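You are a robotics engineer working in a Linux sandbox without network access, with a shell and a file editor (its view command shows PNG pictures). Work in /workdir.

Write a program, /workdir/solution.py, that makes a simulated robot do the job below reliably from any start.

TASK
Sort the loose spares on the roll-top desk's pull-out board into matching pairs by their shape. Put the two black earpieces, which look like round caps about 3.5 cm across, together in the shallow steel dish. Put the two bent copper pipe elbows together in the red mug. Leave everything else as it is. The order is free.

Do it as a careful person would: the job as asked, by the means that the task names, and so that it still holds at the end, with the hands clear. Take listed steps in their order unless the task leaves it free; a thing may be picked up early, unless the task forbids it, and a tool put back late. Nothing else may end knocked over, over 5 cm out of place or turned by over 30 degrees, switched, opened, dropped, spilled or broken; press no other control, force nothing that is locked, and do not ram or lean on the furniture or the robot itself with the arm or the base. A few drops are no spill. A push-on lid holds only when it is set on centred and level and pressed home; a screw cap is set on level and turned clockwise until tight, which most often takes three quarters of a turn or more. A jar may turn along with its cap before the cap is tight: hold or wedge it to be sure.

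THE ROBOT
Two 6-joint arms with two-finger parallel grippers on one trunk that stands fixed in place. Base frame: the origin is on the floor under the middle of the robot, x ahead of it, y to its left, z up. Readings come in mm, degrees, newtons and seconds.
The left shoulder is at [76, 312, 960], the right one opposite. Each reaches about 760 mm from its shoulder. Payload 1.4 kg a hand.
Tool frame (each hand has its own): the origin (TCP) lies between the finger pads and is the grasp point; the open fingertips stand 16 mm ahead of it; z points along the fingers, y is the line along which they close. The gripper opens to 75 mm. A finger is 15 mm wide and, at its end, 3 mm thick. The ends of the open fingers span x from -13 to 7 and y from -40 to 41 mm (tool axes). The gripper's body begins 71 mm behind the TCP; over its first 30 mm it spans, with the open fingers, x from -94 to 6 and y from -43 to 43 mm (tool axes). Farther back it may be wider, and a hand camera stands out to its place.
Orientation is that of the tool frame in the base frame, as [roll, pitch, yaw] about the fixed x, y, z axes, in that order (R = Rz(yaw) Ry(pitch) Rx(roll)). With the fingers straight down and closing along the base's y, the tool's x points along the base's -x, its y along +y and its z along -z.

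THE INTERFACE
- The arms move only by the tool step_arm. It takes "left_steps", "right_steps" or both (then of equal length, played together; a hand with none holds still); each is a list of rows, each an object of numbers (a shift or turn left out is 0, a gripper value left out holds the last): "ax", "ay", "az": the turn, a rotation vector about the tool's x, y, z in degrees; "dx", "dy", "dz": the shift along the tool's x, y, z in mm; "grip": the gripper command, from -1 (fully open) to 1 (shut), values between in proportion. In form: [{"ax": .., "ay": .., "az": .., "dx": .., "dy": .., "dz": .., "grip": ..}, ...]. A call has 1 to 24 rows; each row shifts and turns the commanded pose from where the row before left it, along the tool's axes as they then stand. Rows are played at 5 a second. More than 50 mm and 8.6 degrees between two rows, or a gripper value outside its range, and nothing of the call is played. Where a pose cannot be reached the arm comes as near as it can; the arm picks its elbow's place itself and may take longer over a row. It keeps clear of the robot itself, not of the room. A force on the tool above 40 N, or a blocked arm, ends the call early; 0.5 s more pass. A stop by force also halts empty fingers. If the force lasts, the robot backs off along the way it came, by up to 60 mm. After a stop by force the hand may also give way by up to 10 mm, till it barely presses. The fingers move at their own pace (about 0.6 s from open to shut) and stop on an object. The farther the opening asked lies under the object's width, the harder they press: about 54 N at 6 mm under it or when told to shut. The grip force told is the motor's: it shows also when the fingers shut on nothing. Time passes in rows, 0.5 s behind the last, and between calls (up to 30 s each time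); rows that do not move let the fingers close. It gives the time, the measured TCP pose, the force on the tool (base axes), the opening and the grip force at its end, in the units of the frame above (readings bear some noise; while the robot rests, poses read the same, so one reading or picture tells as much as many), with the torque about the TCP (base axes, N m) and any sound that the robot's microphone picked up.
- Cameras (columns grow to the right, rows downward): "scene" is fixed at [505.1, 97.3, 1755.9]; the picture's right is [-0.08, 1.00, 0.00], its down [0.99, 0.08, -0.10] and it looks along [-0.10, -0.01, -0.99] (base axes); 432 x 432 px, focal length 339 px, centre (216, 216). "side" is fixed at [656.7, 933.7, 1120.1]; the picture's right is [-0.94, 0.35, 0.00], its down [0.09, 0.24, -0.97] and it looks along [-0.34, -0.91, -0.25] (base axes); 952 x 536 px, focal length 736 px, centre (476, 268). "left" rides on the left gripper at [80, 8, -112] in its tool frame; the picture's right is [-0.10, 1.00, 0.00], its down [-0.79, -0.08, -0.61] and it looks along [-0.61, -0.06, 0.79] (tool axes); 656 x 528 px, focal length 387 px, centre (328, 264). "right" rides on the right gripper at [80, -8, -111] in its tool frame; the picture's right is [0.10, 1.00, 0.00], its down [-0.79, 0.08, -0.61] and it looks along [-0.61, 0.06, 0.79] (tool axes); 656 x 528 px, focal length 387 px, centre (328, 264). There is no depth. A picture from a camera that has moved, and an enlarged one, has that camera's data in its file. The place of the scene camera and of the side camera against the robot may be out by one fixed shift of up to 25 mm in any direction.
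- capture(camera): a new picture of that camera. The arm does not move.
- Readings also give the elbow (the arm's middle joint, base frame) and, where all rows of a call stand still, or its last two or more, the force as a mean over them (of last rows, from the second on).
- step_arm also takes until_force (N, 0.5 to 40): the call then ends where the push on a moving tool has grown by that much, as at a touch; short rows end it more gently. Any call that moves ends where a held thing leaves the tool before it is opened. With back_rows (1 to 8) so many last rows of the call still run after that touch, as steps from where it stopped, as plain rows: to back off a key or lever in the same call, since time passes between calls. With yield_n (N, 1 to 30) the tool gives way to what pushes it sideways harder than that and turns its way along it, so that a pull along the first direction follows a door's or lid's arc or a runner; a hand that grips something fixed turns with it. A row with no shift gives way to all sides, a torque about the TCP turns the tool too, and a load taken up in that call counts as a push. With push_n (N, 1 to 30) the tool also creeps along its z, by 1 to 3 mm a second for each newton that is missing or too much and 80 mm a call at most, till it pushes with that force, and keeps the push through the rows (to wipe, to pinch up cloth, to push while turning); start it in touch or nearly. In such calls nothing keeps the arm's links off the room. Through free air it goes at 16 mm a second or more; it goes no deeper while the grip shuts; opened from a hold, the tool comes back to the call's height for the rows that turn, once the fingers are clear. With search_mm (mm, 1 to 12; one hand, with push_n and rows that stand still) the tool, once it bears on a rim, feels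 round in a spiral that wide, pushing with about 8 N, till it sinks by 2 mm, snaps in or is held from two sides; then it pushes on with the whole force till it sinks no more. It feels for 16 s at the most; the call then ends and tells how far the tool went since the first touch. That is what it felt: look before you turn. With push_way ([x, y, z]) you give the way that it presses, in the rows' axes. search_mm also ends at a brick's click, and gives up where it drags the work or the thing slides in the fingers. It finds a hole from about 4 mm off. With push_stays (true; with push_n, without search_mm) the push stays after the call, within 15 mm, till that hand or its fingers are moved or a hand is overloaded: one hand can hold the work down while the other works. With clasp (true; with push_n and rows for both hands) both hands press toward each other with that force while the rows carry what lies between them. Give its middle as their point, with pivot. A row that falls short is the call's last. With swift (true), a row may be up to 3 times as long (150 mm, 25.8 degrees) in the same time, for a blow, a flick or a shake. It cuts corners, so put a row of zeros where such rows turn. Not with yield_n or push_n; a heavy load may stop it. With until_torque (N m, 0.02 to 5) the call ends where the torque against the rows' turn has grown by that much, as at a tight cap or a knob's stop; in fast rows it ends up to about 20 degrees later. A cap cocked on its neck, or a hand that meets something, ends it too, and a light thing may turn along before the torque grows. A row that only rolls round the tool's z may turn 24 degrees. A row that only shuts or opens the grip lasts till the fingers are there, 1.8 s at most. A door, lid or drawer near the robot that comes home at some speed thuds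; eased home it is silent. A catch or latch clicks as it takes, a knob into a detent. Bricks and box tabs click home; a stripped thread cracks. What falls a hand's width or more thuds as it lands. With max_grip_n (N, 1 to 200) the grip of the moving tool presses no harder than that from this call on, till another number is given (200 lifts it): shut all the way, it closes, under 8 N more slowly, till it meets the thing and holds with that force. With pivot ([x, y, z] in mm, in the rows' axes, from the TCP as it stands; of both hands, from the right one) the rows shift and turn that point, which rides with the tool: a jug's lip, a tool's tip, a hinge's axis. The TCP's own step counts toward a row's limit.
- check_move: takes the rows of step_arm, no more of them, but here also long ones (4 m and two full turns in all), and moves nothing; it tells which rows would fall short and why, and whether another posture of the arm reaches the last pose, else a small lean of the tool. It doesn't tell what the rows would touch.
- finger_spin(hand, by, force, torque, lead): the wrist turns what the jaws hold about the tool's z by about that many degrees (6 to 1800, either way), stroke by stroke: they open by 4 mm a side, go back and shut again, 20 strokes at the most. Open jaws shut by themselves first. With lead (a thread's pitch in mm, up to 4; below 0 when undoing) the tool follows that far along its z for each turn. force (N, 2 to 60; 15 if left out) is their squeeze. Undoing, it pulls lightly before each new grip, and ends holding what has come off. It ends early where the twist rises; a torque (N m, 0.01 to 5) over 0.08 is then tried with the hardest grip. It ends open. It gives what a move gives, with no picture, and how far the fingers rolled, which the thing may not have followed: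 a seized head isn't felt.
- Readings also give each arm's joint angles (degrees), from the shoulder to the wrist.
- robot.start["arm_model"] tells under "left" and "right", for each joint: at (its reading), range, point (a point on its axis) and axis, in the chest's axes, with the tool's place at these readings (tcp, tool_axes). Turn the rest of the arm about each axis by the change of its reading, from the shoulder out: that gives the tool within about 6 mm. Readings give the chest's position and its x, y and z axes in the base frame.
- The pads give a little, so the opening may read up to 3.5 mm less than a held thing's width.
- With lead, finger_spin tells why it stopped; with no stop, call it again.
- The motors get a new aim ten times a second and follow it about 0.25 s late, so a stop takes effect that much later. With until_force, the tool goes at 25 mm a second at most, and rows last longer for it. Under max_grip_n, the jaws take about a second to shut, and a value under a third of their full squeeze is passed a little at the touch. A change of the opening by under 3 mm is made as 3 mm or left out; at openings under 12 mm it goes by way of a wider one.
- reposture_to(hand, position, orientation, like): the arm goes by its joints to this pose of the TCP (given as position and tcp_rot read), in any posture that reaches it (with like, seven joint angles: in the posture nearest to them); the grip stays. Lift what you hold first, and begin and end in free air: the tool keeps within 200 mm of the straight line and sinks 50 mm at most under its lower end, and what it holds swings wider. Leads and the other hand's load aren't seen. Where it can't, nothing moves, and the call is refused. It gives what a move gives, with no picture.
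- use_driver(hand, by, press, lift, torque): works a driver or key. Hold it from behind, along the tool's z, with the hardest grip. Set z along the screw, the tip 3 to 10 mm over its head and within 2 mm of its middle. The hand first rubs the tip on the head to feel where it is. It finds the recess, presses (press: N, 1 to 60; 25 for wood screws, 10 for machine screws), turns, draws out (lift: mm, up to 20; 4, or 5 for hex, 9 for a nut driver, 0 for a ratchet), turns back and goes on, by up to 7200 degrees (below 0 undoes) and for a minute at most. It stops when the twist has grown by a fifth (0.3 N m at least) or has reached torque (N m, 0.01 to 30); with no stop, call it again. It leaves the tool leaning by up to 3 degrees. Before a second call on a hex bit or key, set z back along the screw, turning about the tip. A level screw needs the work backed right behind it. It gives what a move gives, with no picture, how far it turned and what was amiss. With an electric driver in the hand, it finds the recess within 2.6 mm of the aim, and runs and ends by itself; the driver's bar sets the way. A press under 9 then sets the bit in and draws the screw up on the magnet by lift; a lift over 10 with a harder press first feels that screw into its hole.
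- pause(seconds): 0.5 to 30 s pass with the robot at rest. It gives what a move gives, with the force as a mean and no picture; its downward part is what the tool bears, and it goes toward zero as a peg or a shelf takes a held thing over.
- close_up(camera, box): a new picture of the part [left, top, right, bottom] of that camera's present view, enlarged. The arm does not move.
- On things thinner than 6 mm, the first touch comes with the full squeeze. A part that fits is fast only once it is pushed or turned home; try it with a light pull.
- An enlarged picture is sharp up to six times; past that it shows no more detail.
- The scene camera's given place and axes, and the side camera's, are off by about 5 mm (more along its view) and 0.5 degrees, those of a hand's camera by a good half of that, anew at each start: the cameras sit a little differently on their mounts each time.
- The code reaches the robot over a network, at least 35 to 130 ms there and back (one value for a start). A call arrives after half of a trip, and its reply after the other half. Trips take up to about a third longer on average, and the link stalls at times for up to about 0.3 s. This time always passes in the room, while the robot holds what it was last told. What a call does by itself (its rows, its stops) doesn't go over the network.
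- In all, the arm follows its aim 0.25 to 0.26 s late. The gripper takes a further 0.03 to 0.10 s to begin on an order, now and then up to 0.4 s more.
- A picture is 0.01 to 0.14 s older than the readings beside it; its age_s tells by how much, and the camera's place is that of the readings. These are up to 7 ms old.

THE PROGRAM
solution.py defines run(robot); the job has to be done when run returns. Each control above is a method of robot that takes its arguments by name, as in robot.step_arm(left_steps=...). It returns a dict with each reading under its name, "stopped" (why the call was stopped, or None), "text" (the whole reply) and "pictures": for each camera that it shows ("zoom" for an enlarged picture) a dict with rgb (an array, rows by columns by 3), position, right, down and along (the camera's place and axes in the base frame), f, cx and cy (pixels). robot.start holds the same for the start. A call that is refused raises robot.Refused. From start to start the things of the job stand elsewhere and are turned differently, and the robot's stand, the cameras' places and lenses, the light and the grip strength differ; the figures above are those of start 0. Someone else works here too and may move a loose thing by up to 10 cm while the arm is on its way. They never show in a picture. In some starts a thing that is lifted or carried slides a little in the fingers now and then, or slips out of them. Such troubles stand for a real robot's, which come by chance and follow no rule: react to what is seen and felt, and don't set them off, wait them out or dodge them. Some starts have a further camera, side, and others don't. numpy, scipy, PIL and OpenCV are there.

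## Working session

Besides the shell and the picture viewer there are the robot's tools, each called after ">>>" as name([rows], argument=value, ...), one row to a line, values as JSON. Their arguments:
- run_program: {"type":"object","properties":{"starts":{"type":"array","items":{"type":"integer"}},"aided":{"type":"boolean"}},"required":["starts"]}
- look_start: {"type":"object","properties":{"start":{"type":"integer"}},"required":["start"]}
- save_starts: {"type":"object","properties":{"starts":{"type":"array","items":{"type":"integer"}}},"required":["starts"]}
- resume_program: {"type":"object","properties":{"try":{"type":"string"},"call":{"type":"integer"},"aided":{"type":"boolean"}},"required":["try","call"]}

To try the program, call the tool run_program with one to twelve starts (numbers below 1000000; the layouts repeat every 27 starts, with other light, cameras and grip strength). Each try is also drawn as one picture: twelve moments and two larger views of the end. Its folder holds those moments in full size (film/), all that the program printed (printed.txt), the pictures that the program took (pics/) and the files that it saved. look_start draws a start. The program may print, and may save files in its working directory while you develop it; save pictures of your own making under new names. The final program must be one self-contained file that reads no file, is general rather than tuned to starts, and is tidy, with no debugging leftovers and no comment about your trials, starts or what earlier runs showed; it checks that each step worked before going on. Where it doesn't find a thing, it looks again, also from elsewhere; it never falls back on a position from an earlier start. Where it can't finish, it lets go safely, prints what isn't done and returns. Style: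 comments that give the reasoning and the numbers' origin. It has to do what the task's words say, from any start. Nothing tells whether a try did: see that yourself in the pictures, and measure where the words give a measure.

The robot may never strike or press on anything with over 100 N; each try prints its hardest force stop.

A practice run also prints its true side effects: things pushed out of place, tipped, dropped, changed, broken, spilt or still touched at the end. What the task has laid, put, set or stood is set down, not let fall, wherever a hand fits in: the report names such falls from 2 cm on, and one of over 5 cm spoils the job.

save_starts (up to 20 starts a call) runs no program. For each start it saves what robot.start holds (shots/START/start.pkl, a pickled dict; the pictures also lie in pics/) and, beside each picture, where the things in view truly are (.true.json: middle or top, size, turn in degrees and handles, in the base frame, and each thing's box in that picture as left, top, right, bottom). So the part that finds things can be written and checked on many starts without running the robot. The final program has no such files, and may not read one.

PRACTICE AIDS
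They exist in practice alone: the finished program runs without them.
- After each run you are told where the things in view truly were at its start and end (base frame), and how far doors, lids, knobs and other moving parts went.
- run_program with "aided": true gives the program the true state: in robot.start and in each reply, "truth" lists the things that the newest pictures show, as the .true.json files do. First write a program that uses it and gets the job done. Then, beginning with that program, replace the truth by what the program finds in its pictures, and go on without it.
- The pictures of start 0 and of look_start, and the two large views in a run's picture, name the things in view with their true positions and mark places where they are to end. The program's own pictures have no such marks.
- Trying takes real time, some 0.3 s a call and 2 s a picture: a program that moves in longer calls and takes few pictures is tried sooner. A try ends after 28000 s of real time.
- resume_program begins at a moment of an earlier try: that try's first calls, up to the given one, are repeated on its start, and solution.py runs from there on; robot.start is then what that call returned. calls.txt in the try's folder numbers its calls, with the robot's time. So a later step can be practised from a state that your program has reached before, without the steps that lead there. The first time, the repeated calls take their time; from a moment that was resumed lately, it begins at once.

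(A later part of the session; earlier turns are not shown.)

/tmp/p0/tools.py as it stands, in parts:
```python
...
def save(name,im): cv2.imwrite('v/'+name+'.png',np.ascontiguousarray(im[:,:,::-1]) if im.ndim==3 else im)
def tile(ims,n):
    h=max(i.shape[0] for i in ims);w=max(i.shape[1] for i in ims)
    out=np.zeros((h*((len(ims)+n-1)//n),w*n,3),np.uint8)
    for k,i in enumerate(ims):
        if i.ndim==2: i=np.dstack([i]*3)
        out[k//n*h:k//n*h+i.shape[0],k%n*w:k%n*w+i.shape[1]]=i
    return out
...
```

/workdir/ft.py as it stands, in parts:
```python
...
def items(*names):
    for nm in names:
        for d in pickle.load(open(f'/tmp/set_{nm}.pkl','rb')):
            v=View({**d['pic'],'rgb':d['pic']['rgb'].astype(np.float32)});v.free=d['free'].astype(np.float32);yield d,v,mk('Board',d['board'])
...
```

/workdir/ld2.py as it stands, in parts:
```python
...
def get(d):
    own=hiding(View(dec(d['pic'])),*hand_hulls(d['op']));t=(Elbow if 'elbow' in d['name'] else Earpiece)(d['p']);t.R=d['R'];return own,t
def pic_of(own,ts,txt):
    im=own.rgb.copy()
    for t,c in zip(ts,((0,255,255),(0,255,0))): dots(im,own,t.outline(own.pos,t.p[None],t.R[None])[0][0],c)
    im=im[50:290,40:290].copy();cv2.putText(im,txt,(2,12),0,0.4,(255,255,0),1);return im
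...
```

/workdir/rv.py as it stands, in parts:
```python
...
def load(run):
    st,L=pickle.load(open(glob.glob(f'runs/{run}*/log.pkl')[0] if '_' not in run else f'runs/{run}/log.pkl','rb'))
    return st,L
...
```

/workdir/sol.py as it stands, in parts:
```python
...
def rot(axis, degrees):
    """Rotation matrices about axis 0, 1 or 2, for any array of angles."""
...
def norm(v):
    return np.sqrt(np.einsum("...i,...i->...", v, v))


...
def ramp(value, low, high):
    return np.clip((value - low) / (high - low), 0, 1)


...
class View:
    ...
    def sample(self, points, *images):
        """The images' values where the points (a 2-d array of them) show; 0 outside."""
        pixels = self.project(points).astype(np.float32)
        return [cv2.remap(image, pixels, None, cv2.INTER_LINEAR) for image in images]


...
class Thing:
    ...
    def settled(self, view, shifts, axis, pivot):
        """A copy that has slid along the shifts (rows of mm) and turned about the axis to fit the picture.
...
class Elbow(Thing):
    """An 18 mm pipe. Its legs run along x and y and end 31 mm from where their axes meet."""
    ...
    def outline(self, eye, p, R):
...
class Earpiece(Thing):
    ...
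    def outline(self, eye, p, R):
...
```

```bash
cd /workdir; cat src/i_control.py
```

```text
# ---------------------------------------------------------------- moving an arm

EMPTY = 10.0  # fingers that shut further hold nothing: the thinnest thing reads 17 mm


class Fingers(Thing):
    """The outline of the fingers' ends as the hand camera sees it; p and R are the tool's."""

    # For the finger on the +y side with its pad at y = 0: a point, and the way out of the finger.
    EDGE = np.array([(6.9, y, z, 0.3, 0.9, 0.3) for y, z in ((11.1, -23.2), (8.8, -17.3), (6.6, -11.4), (5.5, -5.4),
                                                             (4.5, 0.5), (3.5, 6.5), (2.6, 11.5))]
                    + [(5.7, 1.2, 15.3, 0.75, 0, 0.65)]
                    + [(*point, 0, -1, 0) for point in ((1.8, 0.3, 16.6), (-4.2, 0.1, 15.6), (-9.2, 0.1, 11.6),
                                                        (-15.2, 0.4, 6.6), (-23.2, 0.8, -1.4), (-33.2, 1.6, -11.4))])

    def __init__(self, p, R, opening):
        self.p, self.R, self.opening = p, R, opening

    def outline(self, eye, p, R):
        one = self.EDGE + (0, self.opening / 2, 0, 0, 0, 0)
        both = np.concatenate([one, one * (1, -1, 1, 1, -1, 1)])
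        return placed(both[:, :3], p, R), placed(both[:, 3:], 0 * p, R)

    @staticmethod
    def contrast(red, grey, on_glaze):
        return np.abs(red) / 0.2 + np.abs(grey) / 0.5

    def shift_in(self, view):
        """How far the picture shows the fingers from where they should be, in the tool frame."""
        def score(x, gap):
            return self.match(view, self.p + x @ self.R.T, self.R[None], gap)[0] - 0.001 * norm(x) ** 2

        coarse = combinations(*[np.arange(-8, 8.1, 1.6)] * 3)
        return climb(lambda x: score(x, 0.7), coarse[np.argmax(score(coarse, 1.5))], (0.8, 0.8, 0.8), 3)


class Arm:
    """One arm, moved in true poses: those that the hand has in the scene camera's frame.

    The true pose is that of the readings with an offset on each joint, shifted as a whole.
    A Kalman filter learns these errors from the hand pictures. Its state, with its first
    spread: shift, joint offsets, play of the base joint, turn of the hand camera.
    """

    SPREAD = np.array([14, 14, 14, 0.6, 0.8, 0.8, 2.5, 2, 2.5, 0.06, 0.4, 0.4, 0.4])
    DRIFT = np.array([0.8, 0.8, 0.8, 0.04, 0.05, 0.05, 0.1, 0.1, 0.1, 0, 0, 0, 0])  # from one picture to the next
    PLAY = 0.15
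    # Degrees by which each joint stops short of its command, and how much that varies, as measured.
    FRICTION = np.array([0.2, 0.65, 0.35, 0.3, 0.3, 0.3])
    SCATTER = np.array([0.06, 0.15, 0.25, 0.25, 0.12, 0.15])
    WEIGHTS = np.array([1, 1, 1, 0.6, 0.6, 0.6])  # a degree moves the far end of a held thing by 0.6 mm

    def __init__(self, robot, hand):
        self.robot, self.hand, self.shape = robot, hand, HandShape(hand, 5.0)
        self.errors, self.covariance = self.PLAY * np.eye(13)[9], np.diag(self.SPREAD ** 2)
        self.q, self.play, self.travelled = None, 0.0, 0.0
        self.read(robot.start)
        self.command, self.command_known = self.q, True
        p, R = forward(hand, self.q)
        camera = View(robot.start["pictures"][hand])
        self.camera_p, self.camera_R = (camera.pos - p) @ R, R.T @ camera.R
        self.finger_shifts = []
        self.located = self.registered = False  # any picture, and the last one, fitted the chart
        self.load = None                        # what it holds, with the pose in the tool frame

    def read(self, reply):
        R = Rotation.from_euler("xyz", reply[self.hand + "_tcp_rot"], degrees=True).as_matrix()
        q = inverse(self.hand, np.array(reply[self.hand + "_position"]), R)
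        if np.isnan(q).any():
            q = np.delete(reply[self.hand + "_joint angles"], 2)
        if self.q is not None:
            self.play = np.clip(self.play + (q[0] - self.q[0]) / self.PLAY, -1, 1)
            self.travelled += norm(self.pose(q)[0] - self.pose()[0])
        self.q, self.opening = q, reply[self.hand + "_width"]

    def offsets(self):
        return self.errors[3:9] - self.errors[9] * self.play * np.eye(6)[0]

    def pose(self, q=None):
        p, R = forward(self.hand, (self.q if q is None else q) + self.offsets())
        return p + self.errors[:3], R

    def joints(self, p, R):
        return inverse(self.hand, p - self.errors[:3], R) - self.offsets()

    def jacobian(self, q):
        """The tool's shift and turn for a degree of each joint."""
        p, R = forward(self.hand, q[..., None, :] + 0.01 * np.eye(7, 6, -1))
        change = R[..., 1:, :, :] @ np.swapaxes(R[..., :1, :, :], -1, -2)
        spin = np.degrees(change[..., (2, 0, 1), (1, 2, 0)])
        return np.swapaxes(np.concatenate([p[..., 1:, :] - p[..., :1, :], spin], -1), -1, -2) / 0.01

    # -------- looking

    def look(self, chart):
        """Takes a hand picture, corrects the errors by it, and returns it with its true pose."""
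        view = View(self.robot.capture(camera=self.hand)["pictures"][self.hand])
        p, R = self.pose()
        view.pos, view.R = p + R @ self.camera_p, R @ self.camera_R
        if not self.load and len(self.finger_shifts) < 4:
            # The camera sits some millimetres off its given place; the fingers in its picture tell by how much.
            shift, score = Fingers(p, R, self.opening).shift_in(view)
            if score > 0.7:
                self.finger_shifts.append(shift)
        self.place_camera(view)
        view = hiding(view, *[placed(hull, p, R) for hull in hand_hulls(self.opening)])
        if self.load:
            self.follow_load(view)
            view = hiding(view, placed(self.load.surface(), p, R))
        room_only = copy.copy(view)
        room_only.free = shrunk(view.free > 0.5, 20 if self.load else 8).astype(np.float32)

        J = self.jacobian(self.q + self.offsets())
        A = np.column_stack([np.eye(6, 3), J, -self.play * J[:, 0], np.vstack([0 * R, R])])
        # Over a long move the errors change by about 3 mm, and now and then by 10.
        self.covariance += np.diag(self.DRIFT ** 2 + min(self.travelled / 40, 3) ** 2 * (np.arange(13) < 3))
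        self.travelled = 0.0
        expected = A @ self.covariance @ A.T + np.diag([0.4, 0.4, 0.4, 0.15, 0.15, 0.15]) ** 2
        score, x, weight = chart.register(room_only, p, expected)
        self.registered = score > (0.28 if self.located else 0.45)
        if self.registered:
            gain = self.covariance @ A.T
            self.errors += gain @ np.linalg.solve(expected, x)
            self.covariance -= gain @ weight @ np.linalg.solve(expected @ weight + np.eye(6), gain.T)
            self.covariance = (self.covariance + self.covariance.T) / 2  # against rounding errors
            self.located = True
            self.place_camera(view)
        return view

    def place_camera(self, view):
        p, R = self.pose()
        R = R @ turn(self.errors[10:])
        shift = np.median(self.finger_shifts, 0) if self.finger_shifts else 0
        view.pos, view.R = p + R @ (self.camera_p - shift), R @ self.camera_R

    def follow_load(self, view):
        """Between the pads a thing can slide along them and turn about the closing line."""
        own, (p, R) = copy.copy(view), self.pose()
        own.pos, own.R = (view.pos - p) @ R, R.T @ view.R
        found = self.load.settled(own, np.array([(4, 0, 0), (0, 0, 4.0)]), np.array([0, 15, 0]), np.array([0, 0, 8]))
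        unmoved = self.load.match(own, self.load.p[None], self.load.R[None], 1.5)[0][0]
        note("load", self.opening, unmoved, found.score, found.middle - self.load.middle, turn_of(found.R @ self.load.R.T)[1])
        if found.score > max(found.sure_score, unmoved + 0.15):  # a reddish room behind it gives chance fits
            self.load = found

    # -------- moving

    def call(self, control, **arguments):
        try:
            reply = getattr(self.robot, control)(**arguments)
            self.read(reply)
            trouble = reply["stopped"]
        except self.robot.Refused as refusal:
            trouble = f"the robot refused: {refusal}"
        if trouble:
            self.command, self.command_known = self.q, False
        if self.load and self.opening < EMPTY:
            trouble, self.load = f"the {self.load.name} slipped out", None
        if trouble:
            raise Interrupted(trouble)

    def step(self, rows, **options):
        for first in range(0, len(rows), 24):
            self.call("step_arm", **{self.hand + "_steps": rows[first:first + 24]}, **options)

    def send(self, commands, pace):
        """Commands these joint angles in turn, easing in and out, by pace mm and 7 degrees a row at most."""
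        commands = np.vstack([self.command, np.clip(commands, JOINT_LOW - (0, 0, 3, 0, 0, 0), JOINT_HIGH)])
        p, R = forward(self.hand, commands)
        spin = norm(turn_of(R[1:] @ np.swapaxes(R[:-1], 1, 2)))
        progress = np.cumsum([0, *np.maximum(norm(np.diff(p, axis=0)) / pace, spin / 7) + 1e-6])
        count = int(progress[-1] + min(progress[-1], 2)) + 1
        speed = np.minimum(np.minimum(np.arange(count) + 1, count - np.arange(count)), 3)
        marks = np.cumsum([0, *speed]) / speed.sum() * progress[-1]
        p, R = forward(self.hand, np.column_stack([np.interp(marks, progress, angles) for angles in commands.T]))
        back = np.swapaxes(R[:-1], 1, 2)
        steps = np.column_stack([apply(back, np.diff(p, axis=0)), turn_of(back @ R[1:])])
        self.command = commands[-1]
        self.step([dict(zip(("dx", "dy", "dz", "ax", "ay", "az"), step)) for step in steps.tolist()])

    def slack(self):
        """How far each joint's command leads it.

        The arm comes to rest about a millimetre from where friction alone would leave it. When
        it is stretched that makes degrees in the joints, so this part is filtered out.
        """
        J = self.jacobian(self.q)
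        spread = J * self.FRICTION ** 2
        noise = np.diag([0.8, 0.8, 0.8, 0.08, 0.08, 0.08]) ** 2
        return spread.T @ np.linalg.solve(spread @ J.T + noise, J @ (self.command - self.q))

    def follow(self, path, pace):
        """Moves through the joint angles of the path, each joint led by as much as its friction."""
        lead, leads = self.slack(), []
        for step in np.diff(np.vstack([self.q, path]), axis=0):
            lead = np.clip(lead + 6 * step, -self.FRICTION, self.FRICTION)
            leads.append(lead)
        self.send(path + leads, pace)

    def error(self, p, R):
        """The shift and turn that would bring the hand to the pose."""
        own_p, own_R = self.pose()
        return np.concatenate([p - own_p, turn_of(R @ own_R.T)])

    def nudge(self, p, R, weights):
        """A small correction, by those joints that do more good than their stick and slip does harm."""
        J, error, slack = weights @ self.jacobian(self.q), weights @ self.error(p, R), self.slack()
        used = combinations(*[(0, 1)] * 6)
        columns = J.T * used[..., None]
        damped = columns @ np.swapaxes(columns, 1, 2) + 0.3 * np.eye(6)
        steps = np.linalg.solve(damped, columns @ error[:, None])[..., 0]
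        scatter = used * self.SCATTER * norm(J.T) * np.where(steps * slack < 0, 1.5, 1)
        step = steps[np.argmin(norm(steps @ J.T - error) ** 2 + norm(scatter) ** 2)]
        # The upper bound keeps the hand from leaning on what blocks it by more than a few newtons.
        lead = np.sign(step) * np.clip(np.sign(step) * slack, 0.8 * self.FRICTION, self.FRICTION + 0.6)
        self.send(self.command + np.where(step != 0, step + lead - slack, 0), 20)

    def straight(self, p, R, pace=10):
        """Goes to the pose in a straight line, as far as it is in reach."""
        own_p, own_R = self.pose()
        t = np.linspace(0, 1, 7)[1:, None]
        path = self.joints(own_p + (p - own_p) * t, turn(turn_of(R @ own_R.T) * t) @ own_R)
        path = path[joint_margin(path) > -5]
        if len(path) and norm(p - own_p) > 8:
            self.follow(path, pace)

    def settle(self, p, R, on_the_way=False):
        """Goes to the pose, nudges until it is within 2.5 mm, and tells how much is left."""
        self.straight(p, R, pace=7)
        weights = np.diag(self.WEIGHTS)
        if on_the_way:
            # The shoulder's friction leaves up to 12 mm in height, which the way down makes good.
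            sagging = unit(weights @ self.jacobian(self.q)[:, 1])
            weights = (np.eye(6) - 0.75 * np.outer(sagging, sagging)) @ weights
        for _ in range(5):
            if norm(weights @ self.error(p, R)) > 2.5:
                self.nudge(p, R, weights)
        return float(norm(weights @ self.error(p, R)))

    def rise(self, by):
        """Up, and a little toward the shoulder so that it stays within reach."""
        p, R = self.pose()
        self.straight(p + by * (UP + 0.25 * unit(arm_base(self.hand) - p)), R)

    def travel(self, scene, p, R):
        self.follow(plan_way(scene, self, self.joints(p, R)), 16 if self.load else 30)

    def park(self, scene):
        """Beside the trunk, where the hand is clear of the desk and out of the scene camera's way."""
        position = np.array([230, 330 * SIDE[self.hand], 1020.0])
        q = inverse(self.hand, position, FINGERS_DOWN)
        if np.abs(q - self.q).max() > 4:
            self.travel(scene, *self.pose(q))
        if not self.command_known:
            # Rows are steps from the commanded pose, which a stop has moved; this sets it anew.
            self.command, self.command_known = q, True
            self.call("reposture_to", hand=self.hand, position=position.tolist(), orientation=[180, 0, 180],
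                      like=np.insert(q, 2, 0).tolist())

    def open_to(self, opening):
        self.step([{"grip": float(1 - 2 * min(opening, FULL_OPENING) / FULL_OPENING)}])

    def shut(self, force):
        self.step([{"grip": 1.0}] * 2, max_grip_n=force)
```

```bash
cd /workdir; cat src/j_job.py; cat dev.py; cat slip.py
```

```text
# ---------------------------------------------------------------- the job

ROUNDS = 24  # four are needed; the others are for slips, misses and things that were moved


class Job:
    def __init__(self, robot):
        self.robot = robot
        self.arms = [Arm(robot, hand) for hand in SIDE]
        self.board = self.mat = self.scene = self.chart = None
        self.first = None    # the first picture from above, without the things
        self.in_mug = 0      # elbows in the mug
        self.copper = None   # where the last survey showed copper in it
        self.handled = None  # what was lifted since the last survey, and where it lay
        self.deliveries = 0  # tries to deliver it
        self.failed = []     # grasps that failed
        self.doubted = []    # places where a hand picture missed a thing

    # -------- looking

    def survey(self):
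        """With both arms out of the way, finds everything anew in the scene camera's pictures."""
        for arm in self.arms:
            arm.park(self.scene)
        if self.board is None:
            self.mat = find_mat(self.robot)
        top = look_from_above(self.robot, self.mat)
        board = self.board = self.board or Board(top, self.mat)
        finder = Finder(board, top, board.mat_red, board.mat_grey)
        scene = self.scene = Scene(board)
        scene.add(finder)
        scene.clutter = finder.clutter(scene.things())
        self.chart = Chart(board, top, scene.things())
        self.first = self.first or hiding(top, *self.chart.bodies)

        # Elbows in the mug hide each other, so they are counted as they go in: the one that
        # was lifted is there if it is gone from the board and the mug shows new copper.
        self.in_mug = min(self.in_mug, 2 - len(scene.all_of(Elbow)))
        if scene.mug:
            before, self.copper = self.copper, finder.copper_in(scene.mug)
            if before is not None and isinstance(self.handled, Elbow) and self.missing(Elbow):
                note("new copper", (self.copper & ~grown(before, 1)).sum())
                if (self.copper & ~grown(before, 1)).sum() > 40:
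                    self.in_mug += 1
                else:
                    self.look_into_mug()
            self.handled = None
        if not self.all_found() and len(self.failed) < 4:
            # A spare that fell may lie half hidden. Where the board was bare before, a poorer likeness will do.
            finder.caution, finder.focus = -0.25, what_is_new(top, self.first)
            scene.add(finder, self.in_mug)
        note("survey", *[f"{t.name[:7]} {t.p.round()} {t.score:.2f}" for t in scene.things() if t not in scene.clutter], len(scene.clutter), "copper", self.copper.sum(), self.in_mug)

    def missing(self, kind):
        return self.scene.missing(kind, self.in_mug)

    def all_found(self):
        return self.scene.dish and self.scene.mug and not self.missing(Elbow) and not self.missing(Earpiece)

    def lookouts(self, arm, targets=None):
        """Hand pictures from well above the targets, or the arm's side of the board, that fit the chart."""
        board = self.board
        spots = ((110, 130), (150, 30), (60, 60), (200, 150), (130, -60))  # from the front edge and the middle
        for target in targets or [board.point((x, board.width / 2 + y * SIDE[arm.hand], 0)) for x, y in spots]:
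            lookout = plan_lookout(self.scene, arm, target)
            if lookout.cost < TOO_COSTLY:
                arm.travel(self.scene, lookout.p, lookout.R)
                view = arm.look(self.chart)
                if arm.registered:
                    yield view

    def look_into_mug(self):
        """Looks for one more elbow from straight above: the mug's wall can hide it from the scene camera."""
        mug = self.scene.mug
        arm = min(self.arms, key=lambda arm: norm(arm_base(arm.hand) - mug.p))
        for view in self.lookouts(arm, [np.append(mug.p[:2], mug.floor)]):
            # They lie 70 mm under the rim. There one covers 600 to 1000 square mm, and two 1300 or more.
            area = self.chart.finder(view).copper_in(mug).sum() * (1 + 70 / (view.pos[2] - mug.p[2])) ** 2
            note("in mug", area)
            self.in_mug += int(area > (200, 1150)[self.in_mug])
        arm.park(self.scene)

    def look_around(self):
        """Seeks with the hand cameras what the scene camera does not show."""
        for arm in self.arms:
            if not self.all_found():
                for view in self.lookouts(arm):
                    self.scene.add(self.chart.finder(view), self.in_mug)
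                    note('around', [(t.name, t.p.round(), t.score) for t in self.scene.spares])
                    if self.all_found():
                        break
                arm.park(self.scene)

    def seen_again(self, view, thing):
        """The thing as the hand picture has it, or None if it is no longer where it was."""
        nearer = [other for other in (self.scene.dish, self.scene.mug)
                  if other.name != thing.name and norm(other.p - view.pos) < norm(thing.p - view.pos)]
        view = hiding(view, *[body for other in nearer for body in other.bodies()])
        if thing.in_sight(view) < 0.35:
            return thing  # too little of it is in sight to tell
        found = thing.settled(view, np.diag(thing.leeway), 4 * UP, thing.middle)
        note("check", thing.name, found.score, found.p - thing.p, found.yaw - thing.yaw)
        if found.score > thing.least_score:
            return found
        # If it was found in the same place again after a doubt, the hand picture is to blame.
        if any(norm(thing.p - place) < 6 for place in self.doubted):
            return thing
        self.doubted.append(thing.p)
        return None

    def find_again(self, arm, container):
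        """Seeks a container that was moved while the hand is full."""
        arm.rise(40)
        spot = container.p - container.height * UP
        for view in self.lookouts(arm, [spot, spot + (70, 70, 0), spot + (70, -70, 0), spot + (-70, 0, 0)]):
            finder = self.chart.finder(view)
            dish, mug = finder.dish(), finder.mug()
            self.scene.dish, self.scene.mug = dish or self.scene.dish, mug or self.scene.mug
            if self.scene.container_of(arm.load) is not container:
                return
        self.put_back(arm, near=self.handled.middle)

    # -------- taking

    def choose(self):
        """The grasp, spare and arm that cost least, with the release that follows counted in."""
        # Elbows go first: one that slips into the dish is easier to fetch from an empty one.
        options = [(plan_grasp(self.scene, arm, spare, self.failed), spare, arm)
                   for spare in self.scene.loose() for arm in self.arms]
        costs = [grasp.cost + 12 * isinstance(spare, Earpiece) for grasp, spare, _ in options]
        best, least = None, 3 * TOO_COSTLY
        for i in np.argsort(costs):
            grasp, spare, arm = options[i]
            if costs[i] < least - 1:
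                release = plan_release(self.scene.without(spare), arm, carried(spare, grasp), grasp.width + 12)
                # If this arm cannot deliver it, it can still hand it on by way of the board.
                cost = costs[i] + min(release.cost, 2 * TOO_COSTLY) / 2
                if cost < least:
                    best, least = options[i], cost
        return best

    def take(self, arm, spare, grasp):
        arm.open_to(grasp.opening)
        arm.travel(self.scene, grasp.p + grasp.away, grasp.R)
        view = arm.look(self.chart)
        for container in (self.scene.dish, self.scene.mug):
            if container.off_axis(grasp.p) < container.span + 90 and not self.seen_again(view, container):
                raise Interrupted(f"the {container.name} is not where it was")
        now = self.seen_again(view, spare)
        if now:
            shift = (now.middle - spare.middle) * (1, 1, 0)
            arm.settle(grasp.p + shift + grasp.away / 2, grasp.R, on_the_way=True)
            now = self.seen_again(arm.look(self.chart), now)
        if not now:
            raise Interrupted(f"the {spare.name} is not where it was")

        self.failed.append(grasp)  # until it has held
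        shift = (now.middle - spare.middle) * (1, 1, 0)
        try:
            # Aimed to just touch the floor, which stops the soft arm more exactly than its joints do.
            miss = arm.settle(grasp.p + shift - FLOOR_GAP * UP, grasp.R)
            note("miss", miss, arm.pose()[0] - grasp.p - shift)
            if miss > 8:
                raise Interrupted(f"the fingers did not get down to the {spare.name}")
            arm.shut(spare.grip_force)
            note("width", arm.opening, grasp.width)
            # A thing that lies askew between the pads is some 5 mm wider.
            if not grasp.width - spare.narrower < arm.opening < grasp.width + 8:
                raise Interrupted(f"the fingers did not close on the {spare.name} as planned")
            p, R = arm.pose()
            arm.load = carried(spare, grasp, (p - shift, R))
            self.scene, self.handled, self.deliveries = self.scene.without(spare), spare, 0
        finally:
            if not arm.load:
                arm.open_to(grasp.opening)
            arm.straight(grasp.p + shift + grasp.away, grasp.R)
        self.failed.pop()

    # -------- letting go

    def deliver(self, arm):
        """Brings the load to its container, or else back onto the board."""
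        self.deliveries += 1
        arm.shut(arm.load.grip_force)  # shows whether it is still there
        arm.look(self.chart)
        load, container = arm.load, self.scene.container_of(arm.load)
        # The fingers open wider with each try, in case the load has clung to them.
        release = plan_release(self.scene, arm, load, arm.opening + 8 + 4 * self.deliveries)
        note("release", release.cost)
        if release.cost > TOO_COSTLY or self.deliveries > 4:
            return self.put_back(arm, near=container.p)

        arm.travel(self.scene, release.p + release.away, release.R)
        for share in (0.7, None):
            now = self.seen_again(arm.look(self.chart), container)
            if not now:
                print(f"The {container.name} is not where it was.")
                return self.find_again(arm, container)
            if norm(arm.load.middle - load.middle) > 6:
                raise Interrupted(f"the {load.name} has slid in the fingers")
            # Little of the board shows from here, so the container itself is the better guide.
            p = release.p + now.p - container.p
            if share:
                arm.settle(p + share * release.away, release.R, on_the_way=True)
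        self.let_go(arm, p, release, slack=10)

    def put_back(self, arm, near):
        release = plan_put_back(self.scene, arm, arm.load, arm.opening + 12, near)
        note("put back", release.cost)
        if release.cost > OUT_OF_QUESTION:
            raise Interrupted(f"there is no room to put the {arm.load.name} down")
        arm.travel(self.scene, release.p + release.away, release.R)
        arm.look(self.chart)
        self.let_go(arm, release.p, release, slack=18)

    def let_go(self, arm, p, release, slack):
        """Lowers the load, opens if it got to within slack mm, and makes sure that the hand is empty."""
        load = arm.load
        try:
            miss = arm.settle(p, release.R)
            note("miss", miss, arm.pose()[0] - p)
            if miss < slack:
                arm.load = None
                arm.open_to(release.opening)
        finally:
            arm.straight(p + release.away, release.R)
        arm.shut(load.grip_force)
        if arm.opening > EMPTY:
            arm.load = load
            raise Interrupted(f"the {load.name} is still in the hand")

    # -------- the whole

    def next_step(self):
        """Does one step of the job, and tells whether there was one to do."""
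        for arm in self.arms:
            if arm.load:
                self.deliver(arm)
                return True
        self.survey()
        scene = self.scene
        if not self.all_found() and not scene.loose():
            self.look_around()
        choice = self.choose()
        if not choice:
            return False
        grasp, spare, arm = choice
        if not arm.located:
            # Two pictures of the board pin down the arm's errors, and with them its true reach.
            if not list(islice(self.lookouts(arm), 2)):
                raise Interrupted(f"the {arm.hand} hand's camera did not recognise the board")
            grasp = plan_grasp(scene, arm, spare, self.failed)
        note("grasp", spare.name, arm.hand, grasp.cost)
        if grasp.cost < 3 * TOO_COSTLY:
            self.take(arm, spare, grasp)
            self.deliver(arm)
        return True

    def clear_hands(self):
        for arm in self.arms:
            if arm.load:
                self.put_back(arm, near=self.handled.middle)
            arm.park(self.scene)

    def attempt(self, step):
        try:
            return step()
        except Interrupted as reason:
            print(f"Trying again: {reason}.")
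            note("OVER", reason)
            return True

    def report(self):
        scene = self.scene
        if scene is None:
            return print("Not done: the board was not found.")
        left = [f"the {kind.name} was not found" for kind, found in ((Dish, scene.dish), (Mug, scene.mug)) if not found]
        left += [f"one {spare.name} is still on the board" for spare in scene.loose()]
        for kind, container in ((Elbow, Mug), (Earpiece, Dish)):
            left += [f"one {kind.name} is seen neither in the {container.name} nor on the board"] * self.missing(kind)
        left += [f"the {arm.hand} hand found no place for its {arm.load.name}" for arm in self.arms if arm.load]
        note("REPORT", left)
        print("Not done: " + "; ".join(left) + "." if left else "Done: earpieces in the dish, elbows in the mug.")


def run(robot):
    job = Job(robot)
    for _ in range(ROUNDS):
        if not job.attempt(job.next_step):
            break
    for _ in range(3):
        if not job.attempt(job.clear_hands):
            break
    job.report()


# ---- development wrapper
import pickle,time,traceback
np.set_printoptions(precision=1,suppress=True,linewidth=200)
_LOG=[];_N=[0];_T0=time.time();_F=[None]
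def note(*a):
    if _F[0] is None: _F[0]=open('notes.txt','w')
    print('[%d]'%_N[0],*[('%.2f'%x if isinstance(x,float) else x) for x in a],file=_F[0],flush=True)
class _Robot:
    def __init__(s,r): s.r=r; s.start=r.start; s.Refused=r.Refused
    def __getattr__(s,n):
        def f(**kw):
            _N[0]+=1
            r=getattr(s.r,n)(**kw)
            keep={k:v for k,v in r.items() if k!='pictures'}
            keep['pictures']={k:{**v,'rgb':cv2.imencode('.png',v['rgb'])[1]} for k,v in r.get('pictures',{}).items()}
            _LOG.append((n,kw,keep))
            if r.get('stopped'): note('STOPPED',r['stopped'],'|',r['text'][:300])
            return r
        return f
_reg=Chart.register
def _register(s,view,pivot,cov):
    r=_reg(s,view,pivot,cov); note('  reg',r[0],r[1],'sd',np.sqrt(np.diag(cov))); return r
Chart.register=_register
_look=Arm.look
def _look2(s,chart):
    v=_look(s,chart); _LOG.append(('look',dict(n=_N[0],hand=s.hand,pos=v.pos,R=v.R,pose=s.pose(),opening=s.opening,load=s.load and (s.load.name,s.load.p,s.load.R)),None)); return v
Arm.look=_look2
_nud=Arm.nudge
def _nud2(s,p,R,w):
    a=s.error(p,R);c=s.command;q=s.q;_nud(s,p,R,w); _LOG.append(('nudge',dict(n=_N[0],hand=s.hand,before=a,after=s.error(p,R),dc=s.command-c,dq=s.q-q,slack=s.slack(),q=s.q),None))
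Arm.nudge=_nud2
_fol=Arm.follow
def _fol2(s,path,pace):
    try: _fol(s,path,pace)
    finally: _LOG.append(('follow',dict(n=_N[0],hand=s.hand,goal=path[-1],q=s.q,command=s.command,err=s.pose()[0]-s.pose(path[-1])[0]),None))
Arm.follow=_fol2
_run=run
def run(robot):
    try: _run(_Robot(robot))
    except Exception: note('CRASH',traceback.format_exc()[-900:])
    finally:
        note('END wall %.0f cpu %.0f'%(time.time()-_T0,time.process_time()))
        pickle.dump((robot.start,_LOG),open('log.pkl','wb'))
_sur=Job.survey
def _sur2(s,*a,**k):
    r=_sur(s,*a,**k); _LOG.append(('scene',dict(n=_N[0],things=[(type(t).__name__,dict(vars(t))) for t in s.scene.things()],board=dict(vars(s.board))),None)); return r
Job.survey=_sur2

# ---- development only: lets the load go in the middle of a carry, to practise the recovery
_rng=[None];_left={'copper elbow':1,'earpiece':1}
_step=Arm.step
def _step2(s,rows,**o):
    if _rng[0] is None: _rng[0]=np.random.default_rng(int(abs(s.robot.start['pictures']['scene']['position'][0])*1000)+SEED)
    import sys
    carrying=s.load and sys._getframe(3).f_code.co_name=='_fol2' and sys._getframe(4).f_code.co_name=='travel'
    if carrying and len(rows)>7 and _left[s.load.name] and _rng[0].random()<0.6:
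        _left[s.load.name]-=1;k=int(_rng[0].integers(2,min(len(rows),24)-3))
        rows=[dict(r) for r in rows[:k+3]];rows[k]['grip']=-1.0;rows[-1]['grip']=1.0;note('INJECT',k)
        r=s.robot.step_arm(**{s.hand+'_steps':rows});s.read(r);s.command,s.command_known=s.q,False
        return s.shut(20)
    _step(s,rows,**o)
Arm.step=_step2
```

```bash
cd /workdir; cat ld.py ld2.py ld3.py; ls -la /tmp/loads.pkl; ls runs | tail -30; cat sub.py
```

```text
"""collects the hand pictures with a load, in the tool frame"""
from rv import *
out=[]
def own_of(v,p,R,op): return dict(rgb=v.rgb,position=(v.pos-p)@R,right=(R.T@v.R)[:,0],down=(R.T@v.R)[:,1],along=(R.T@v.R)[:,2],f=v.f,cx=v.centre[0]+.5,cy=v.centre[1]+.5)
def crop(d):
    d=dict(d);d['rgb']=cv2.imencode('.png',d['rgb'][40:380,160:500])[1];d['cx']-=160;d['cy']-=40;return d
for tag in sys.argv[1:]:
  for d in sorted(glob.glob(f'runs/{tag}_*')):
    if not glob.glob(d+'/log.pkl'): continue
    st,L=load(d[5:]);prev=None;k=0
    for e in L:
        if e[0]=='look':
            a=e[1]
            if a['load']:
                k=k+1 if prev and prev['load'] else 0
                v,_=view_at(L,a['n']);ld=prev['load'] if k else a['load']
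                out.append(dict(tag=f"{d[5:8]}_{d[14:]}:{a['n']}",k=k,pic=crop(own_of(v,*a['pose'],a['opening'])),op=a['opening'],name=ld[0],p=ld[1],R=ld[2],toolR=a['pose'][1]))
            prev=a
for k,(v,(p,R),op,ld) in enumerate([x for x in pickle.load(open('/tmp/V.pkl','rb')) if x[3]]):
    out.append(dict(tag='109:%d'%k,k=k,pic=crop(own_of(v,p,R,op)),op=op,name=ld.name,p=ld.p,R=ld.R,toolR=R))
pickle.dump(out,open('/tmp/loads.pkl','wb'));print(len(out),sum('elbow' in o['name'] for o in out))
from rv import *
from multiprocessing import Pool
D=[d for d in pickle.load(open('/tmp/loads.pkl','rb')) if 'elbow' in d['name']]
def get(d):
    own=hiding(View(dec(d['pic'])),*hand_hulls(d['op']));t=(Elbow if 'elbow' in d['name'] else Earpiece)(d['p']);t.R=d['R'];return own,t
def pic_of(own,ts,txt):
    im=own.rgb.copy()
    for t,c in zip(ts,((0,255,255),(0,255,0))): dots(im,own,t.outline(own.pos,t.p[None],t.R[None])[0][0],c)
    im=im[50:290,40:290].copy();cv2.putText(im,txt,(2,12),0,0.4,(255,255,0),1);return im
def one(d):
    own,t=get(d);pv=np.array([0,0,8.]);res=[]
    way=np.sign(np.cross(t.middle-pv,-d['toolR'][2])[1])
    for a in (0,30,60):
        u=copy.copy(t);Q=rot(1,way*a);u.p,u.R=pv+Q@(t.p-pv),Q@t.R
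        res.append(u.settled(own,np.array([(4,0,0),(0,0,4.0)]),np.array([0,15,0]),pv))
    un=t.match(own,t.p[None],t.R[None],1.5)[0][0];b=max(res[1:],key=lambda u:u.score)
    return d['tag'],d['k'],un,res[0].score,b.score,norm(b.middle-res[0].middle),pic_of(own,[res[0],b],'%s k%d %.2f %.2f %.2f'%(d['tag'],d['k'],un,res[0].score,b.score))
if __name__=='__main__':
    with Pool(2) as P: R=P.map(one,D)
    S=sorted([r for r in R if r[5]>8 and r[4]>r[3]],key=lambda r:r[3]-r[4]);print(len(R),len(S))
    W=sorted(R,key=lambda r:max(r[3],r[4]))
    save('a',tile([r[-1] for r in S[:14]+W[:14]],7))
from ld2 import *
ims=[[],[],[]]
for tag in ('016_21:53','014_23:30','109:0','109:1','013_17:33','016_1:53','013_13:30'):
    d=[d for d in D if d['tag']==tag][0];own,t=get(d)
    for k,x in enumerate((own.rgb,own.red,own.yellow)):
        im=x if k==0 else cv2.applyColorMap((255*ramp(x,-0.1,1.1)).astype(np.uint8),cv2.COLORMAP_TURBO)[...,::-1]
        ims[k].append(im[50:290,40:290].copy())
save('a',tile(sum(ims,[]),7))
-rw-r--r-- 1 agent agent 108839387 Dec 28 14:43 /tmp/loads.pkl
015_start26
015_start4
015_start6
015_start8
016_start1
016_start10
016_start12
016_start17
016_start18
016_start21
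016_start24
016_start26
016_start3
016_start36
016_start7
016_start9
017_start100
017_start101
017_start102
017_start103
017_start104
017_start105
017_start106
017_start107
017_start108
017_start109
017_start110
017_start111
018_start107
018_start109
def sub(f,*pairs):
    f='/workdir/src/'+f
    s=open(f).read()
    for a,b in pairs:
        assert s.count(a)==1,(f,a,s.count(a))
        s=s.replace(a,b)
    open(f,'w').write(s)
```

View /workdir/v/a.png

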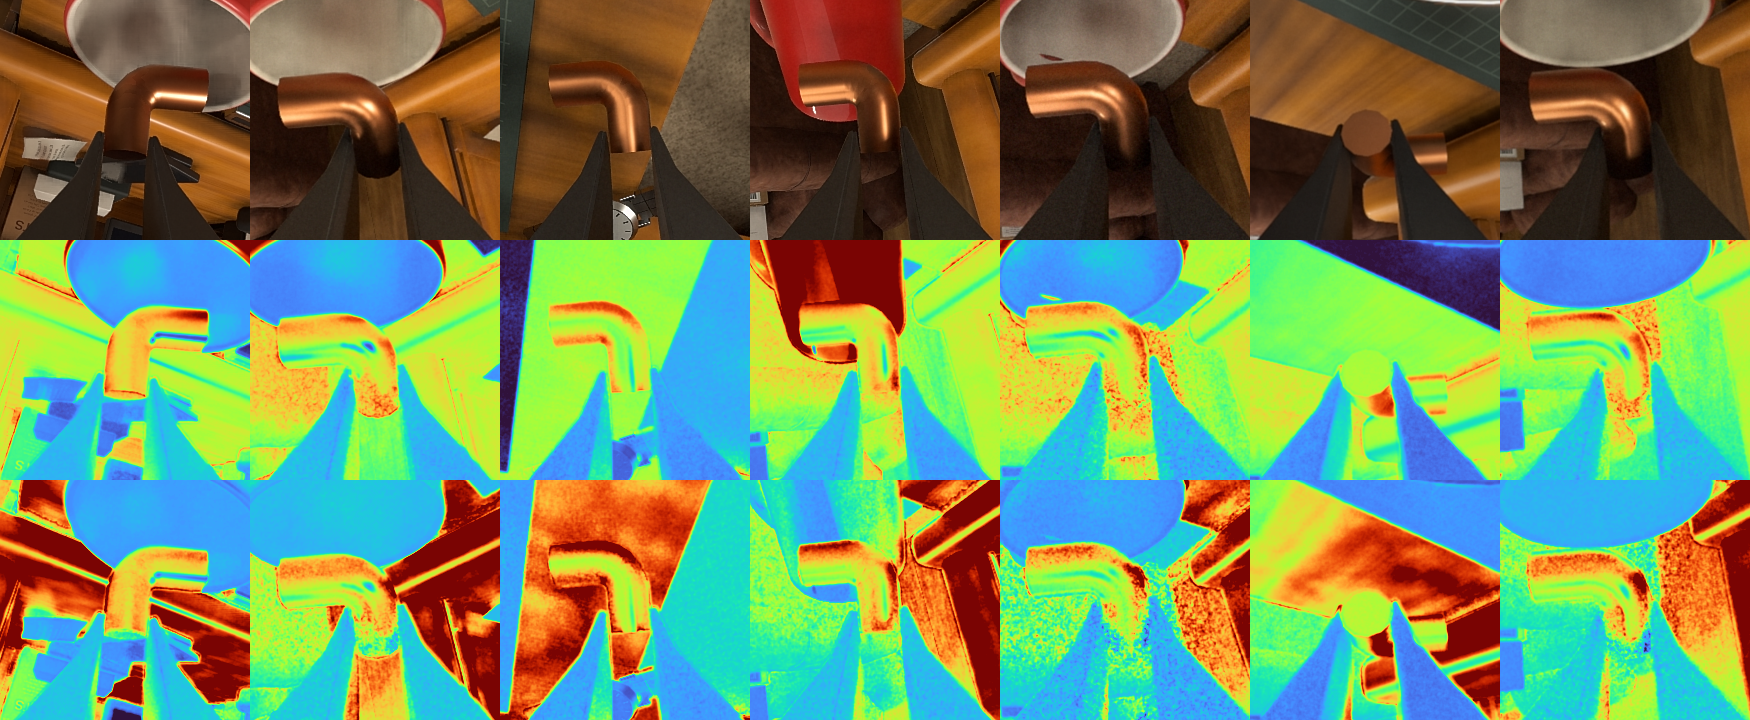

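```bash
cd /workdir; cat rv.py | head -60; cat > ld4.py <<'EOF'
from ld2 import *
def mk(fn):
    def match(self, view, p, R, gap):
        edge, outward = self.outline(view.pos, p, R)
        ch=(view.red, view.grey, view.yellow, view.free)
        i = view.sample(edge - gap * outward, *ch); o = view.sample(edge + gap * outward, *ch)
        counted = norm(outward) > 0
        weight = i[3] * o[3] * counted / np.maximum(counted.sum(-1, keepdims=True), 1)
        evidence = np.tanh(fn(i,o)); seen = weight.sum(1)
        return (evidence * weight).sum(1) / np.maximum(seen, 0.4), seen
    return match
def red(i,o): return np.where(o[0]>1,o[0]-i[0],i[0]-o[0])/0.2
F={'red':red,
 'red+y':lambda i,o: red(i,o)+np.abs(i[2]-o[2])/0.4,
 'red+y+g':lambda i,o: red(i,o)+np.abs(i[2]-o[2])/0.4+np.abs(i[1]-o[1])/1.0,
 'abs':lambda i,o: (np.abs(i[0]-o[0])/0.3+np.abs(i[2]-o[2])/0.4+np.abs(i[1]-o[1])/0.8)*ramp(i[0],0.3,0.5),
 'abs2':lambda i,o: (np.abs(i[0]-o[0])/0.3+np.abs(i[2]-o[2])/0.4+np.abs(i[1]-o[1])/0.8)*ramp(i[0],0.3,0.5)*ramp(i[0]-i[2],0.6,0.4)*ramp(i[0]-i[2],-0.45,-0.25),
 'absrg':lambda i,o: (np.abs(i[0]-o[0])/0.2+np.abs(i[1]-o[1])/0.6)*ramp(i[0],0.3,0.5),
 'redg':lambda i,o: red(i,o)+np.abs(i[1]-o[1])/0.6,
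}
pv=np.array([0,0,8.])
def one(d):
    own,t=get(d);out={}
    way=np.sign(np.cross(t.middle-pv,-d['toolR'][2])[1])
    for name,fn in F.items():
        Elbow.match=mk(fn);res=[]
        for a in (0,30,60,90,-45):
            u=copy.copy(t);Q=rot(1,way*a);u.p,u.R=pv+Q@(t.p-pv),Q@t.R
            res.append(u.settled(own,np.array([(4,0,0),(0,0,4.0)]),np.array([0,15,0]),pv))
        out[name]=(t.match(own,t.p[None],t.R[None],1.5)[0][0],[(u.score,u.p,u.R,u.middle) for u in res])
    return out
if __name__=='__main__':
    with Pool(2) as P: R=P.map(one,D)
    pickle.dump(R,open('/tmp/ld4.pkl','wb'))
EOF
time python3 ld4.py
```

```text
"""python3 rv.py RUN call call ... : hand pictures with the model drawn in"""
from tools import *
import sol as S,sys
from sol import *
def load(run):
    st,L=pickle.load(open(glob.glob(f'runs/{run}*/log.pkl')[0] if '_' not in run else f'runs/{run}/log.pkl','rb'))
    return st,L
def dec(p): return {**p,'rgb':cv2.imdecode(p['rgb'],1)}
def calls(L): return [None]+[e for e in L if e[2] is not None]
def mk(name,d):
    c=getattr(S,name);t=c.__new__(c);t.__dict__.update(d);return t
def scene_at(L,n):
    sc=[e[1] for e in L if e[0]=='scene' and e[1]['n']<=n]
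    if sc: return [mk(*t) for t in sc[-1]['things']],mk('Board',sc[-1]['board'])
    C=calls(L); k=max(i for i in range(1,n+1) if C[i][0]=='close_up')
    Z=[View(dec(list(C[i][2]['pictures'].values())[0])) for i in range(k-6,k+1)]
    m,c=find_mat(Z[0]); top=joined(Z,m+(-20,-10,0)); b=Board(top,m)
    F=Finder(b,top,b.mat_red,b.mat_grey); d=F.dish(); g=F.mug(); T=[d,g]+F.elbows(d,g)+F.earpieces(d,g)
    return T+F.clutter(T),b
def view_at(L,n):
    k=[e[1] for e in L if e[0]=='look' and e[1]['n']==n][0]
    v=View(dec(calls(L)[n][2]['pictures'][k['hand']])); v.pos,v.R=k['pos'],k['R']
    return hiding(v,*[placed(h,*k['pose']) for h in hand_hulls(k['opening'])]),k
def dots(im,v,P,c=(0,255,255)):
    for u in v.project(P):
        if np.all(np.abs(u)<3000): cv2.circle(im,(int(round(u[0]*8)),int(round(u[1]*8))),9,c,-1,cv2.LINE_AA,3)
def drawn(L,n):
    v,k=view_at(L,n); im=(255*(v.rgb/255.)**0.8).astype(np.uint8).copy(); T,b=scene_at(L,n); p,R=k['pose']
    for t in T:
        if isinstance(t,Clutter): dots(im,v,t.surface(),(255,0,255))
        else: dots(im,v,t.outline(v.pos,t.p[None],t.R[None])[0][0])
    dots(im,v,Fingers(p,R,k['opening']).outline(None,p[None],R[None])[0][0],(255,255,0))
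    if k['load']:
        t=(Elbow if 'elbow' in k['load'][0] else Earpiece)(p+R@k['load'][1]);t.R=R@k['load'][2]
        dots(im,v,t.outline(v.pos,t.p[None],t.R[None])[0][0],(0,255,0))
    cv2.putText(im,str(n),(5,25),0,0.9,(255,255,0),2)
    return im[:470,30:630]
if __name__=='__main__':
    st,L=load(sys.argv[1]); save('a',tile([drawn(L,int(n)) for n in sys.argv[2:]],3))
real	2m7.749s
user	4m8.168s
sys	0m0.499s
```

```bash
cd /workdir; cat > ld5.py <<'EOF'
from ld4 import *
R=pickle.load(open('/tmp/ld4.pkl','rb'))
# consensus = best pose under the mean of measures
names=list(F)
cons=[]
for r in R:
    B=[max(r[n][1],key=lambda u:u[0]) for n in names]
    M=np.array([b[3] for b in B]);dd=norm(M[:,None]-M[None]);k=np.argmin(np.minimum(dd,8).sum(1));cons.append((B[k],(dd[k]<6).sum()))
print(np.bincount([c[1] for c in cons]))
for n in names:
    T=[];W=[]
    for r,(c,_) in zip(R,cons):
        t=[u[0] for u in r[n][1] if norm(u[3]-c[3])<6];w=[u[0] for u in r[n][1] if norm(u[3]-c[3])>10]
        T.append(max(t,default=0));W.append(max(w,default=0))
    T=np.array(T);W=np.array(W)
    print('%8s true'%n,np.percentile(T,[1,3,10,50]).round(2).tolist(),'wrong',np.percentile(W,[50,90,97,99,100]).round(2).tolist(),'margin',np.percentile(T-W,[0,1,3,10,50]).round(2).tolist())
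ims=[]
for i in np.argsort([c[1] for c in cons])[:21]:
    d=D[i];own,t=get(d);us=[]
    for n in ('red','abs2'):
        b=max(R[i][n][1],key=lambda u:u[0]);u=copy.copy(t);u.score,u.p,u.R=b[:3];us.append(u)
    ims.append(pic_of(own,us,'%s k%d %.2f %.2f'%(d['tag'],d['k'],us[0].score,us[1].score)))
save('a',tile(ims,7))
EOF
python3 ld5.py
```

```text
[  0   0   1   6   8   8  29 277]
     red true [0.0, 0.14, 0.51, 0.74] wrong [0.36, 0.62, 0.71, 0.73, 0.75] margin [-0.52, -0.42, -0.09, 0.04, 0.31]
   red+y true [0.0, 0.34, 0.7, 0.89] wrong [0.51, 0.74, 0.77, 0.79, 0.88] margin [-0.7, -0.58, 0.0, 0.1, 0.33]
 red+y+g true [0.07, 0.58, 0.83, 0.95] wrong [0.62, 0.78, 0.84, 0.87, 0.92] margin [-0.85, -0.13, 0.02, 0.1, 0.29]
     abs true [0.16, 0.57, 0.77, 0.93] wrong [0.67, 0.79, 0.82, 0.87, 0.93] margin [-0.28, -0.05, 0.01, 0.08, 0.22]
    abs2 true [0.02, 0.46, 0.75, 0.9] wrong [0.63, 0.76, 0.8, 0.82, 0.89] margin [-0.41, -0.12, -0.03, 0.08, 0.24]
   absrg true [0.15, 0.61, 0.76, 0.92] wrong [0.66, 0.78, 0.83, 0.86, 0.9] margin [-0.14, -0.07, 0.02, 0.09, 0.23]
    redg true [0.0, 0.47, 0.78, 0.92] wrong [0.6, 0.78, 0.81, 0.85, 0.9] margin [-0.87, -0.42, 0.01, 0.1, 0.28]
```

View /workdir/v/a.png

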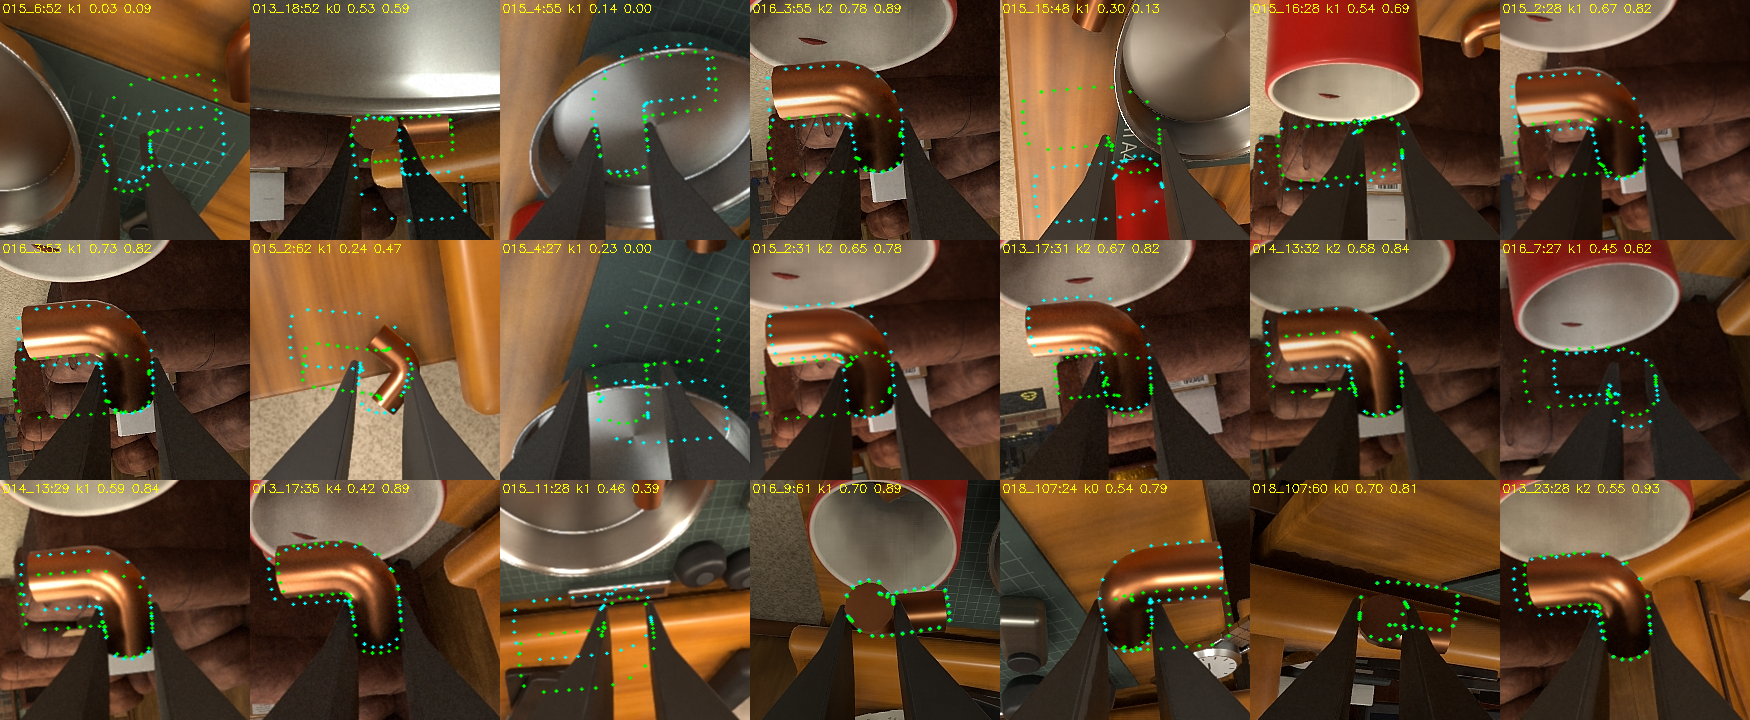

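```bash
cd /workdir; cat > ld6.py <<'EOF'
from ld4 import *
R=pickle.load(open('/tmp/ld4.pkl','rb'))
ims=[]
for n,thr in (('red',0.5),('red+y',0.65)):
    L=[]
    for d,r in zip(D,R):
        un,res=r[n];b=max(res[1:3],key=lambda u:u[0])
        if b[0]>max(res[0][0]+0.05,un+0.15,thr-0.1) and norm(b[3]-res[0][3])>4: L.append((b[0]-res[0][0],d,un,res[0],b))
    L.sort(key=lambda x:-x[0]);print(n,len(L))
    row=[]
    for _,d,un,a,b in L[:14]:
        own,t=get(d);us=[]
        for x in (a,b):
            u=copy.copy(t);u.score,u.p,u.R=x[:3];us.append(u)
        row.append(pic_of(own,us,'%s k%d %.2f %.2f %.2f'%(d['tag'],d['k'],un,a[0],b[0])))
    ims+=row+[np.zeros_like(row[0])]*(14-len(row))
save('a',tile(ims,7))
EOF
python3 ld6.py
```

```text
red 7
red+y 6
```

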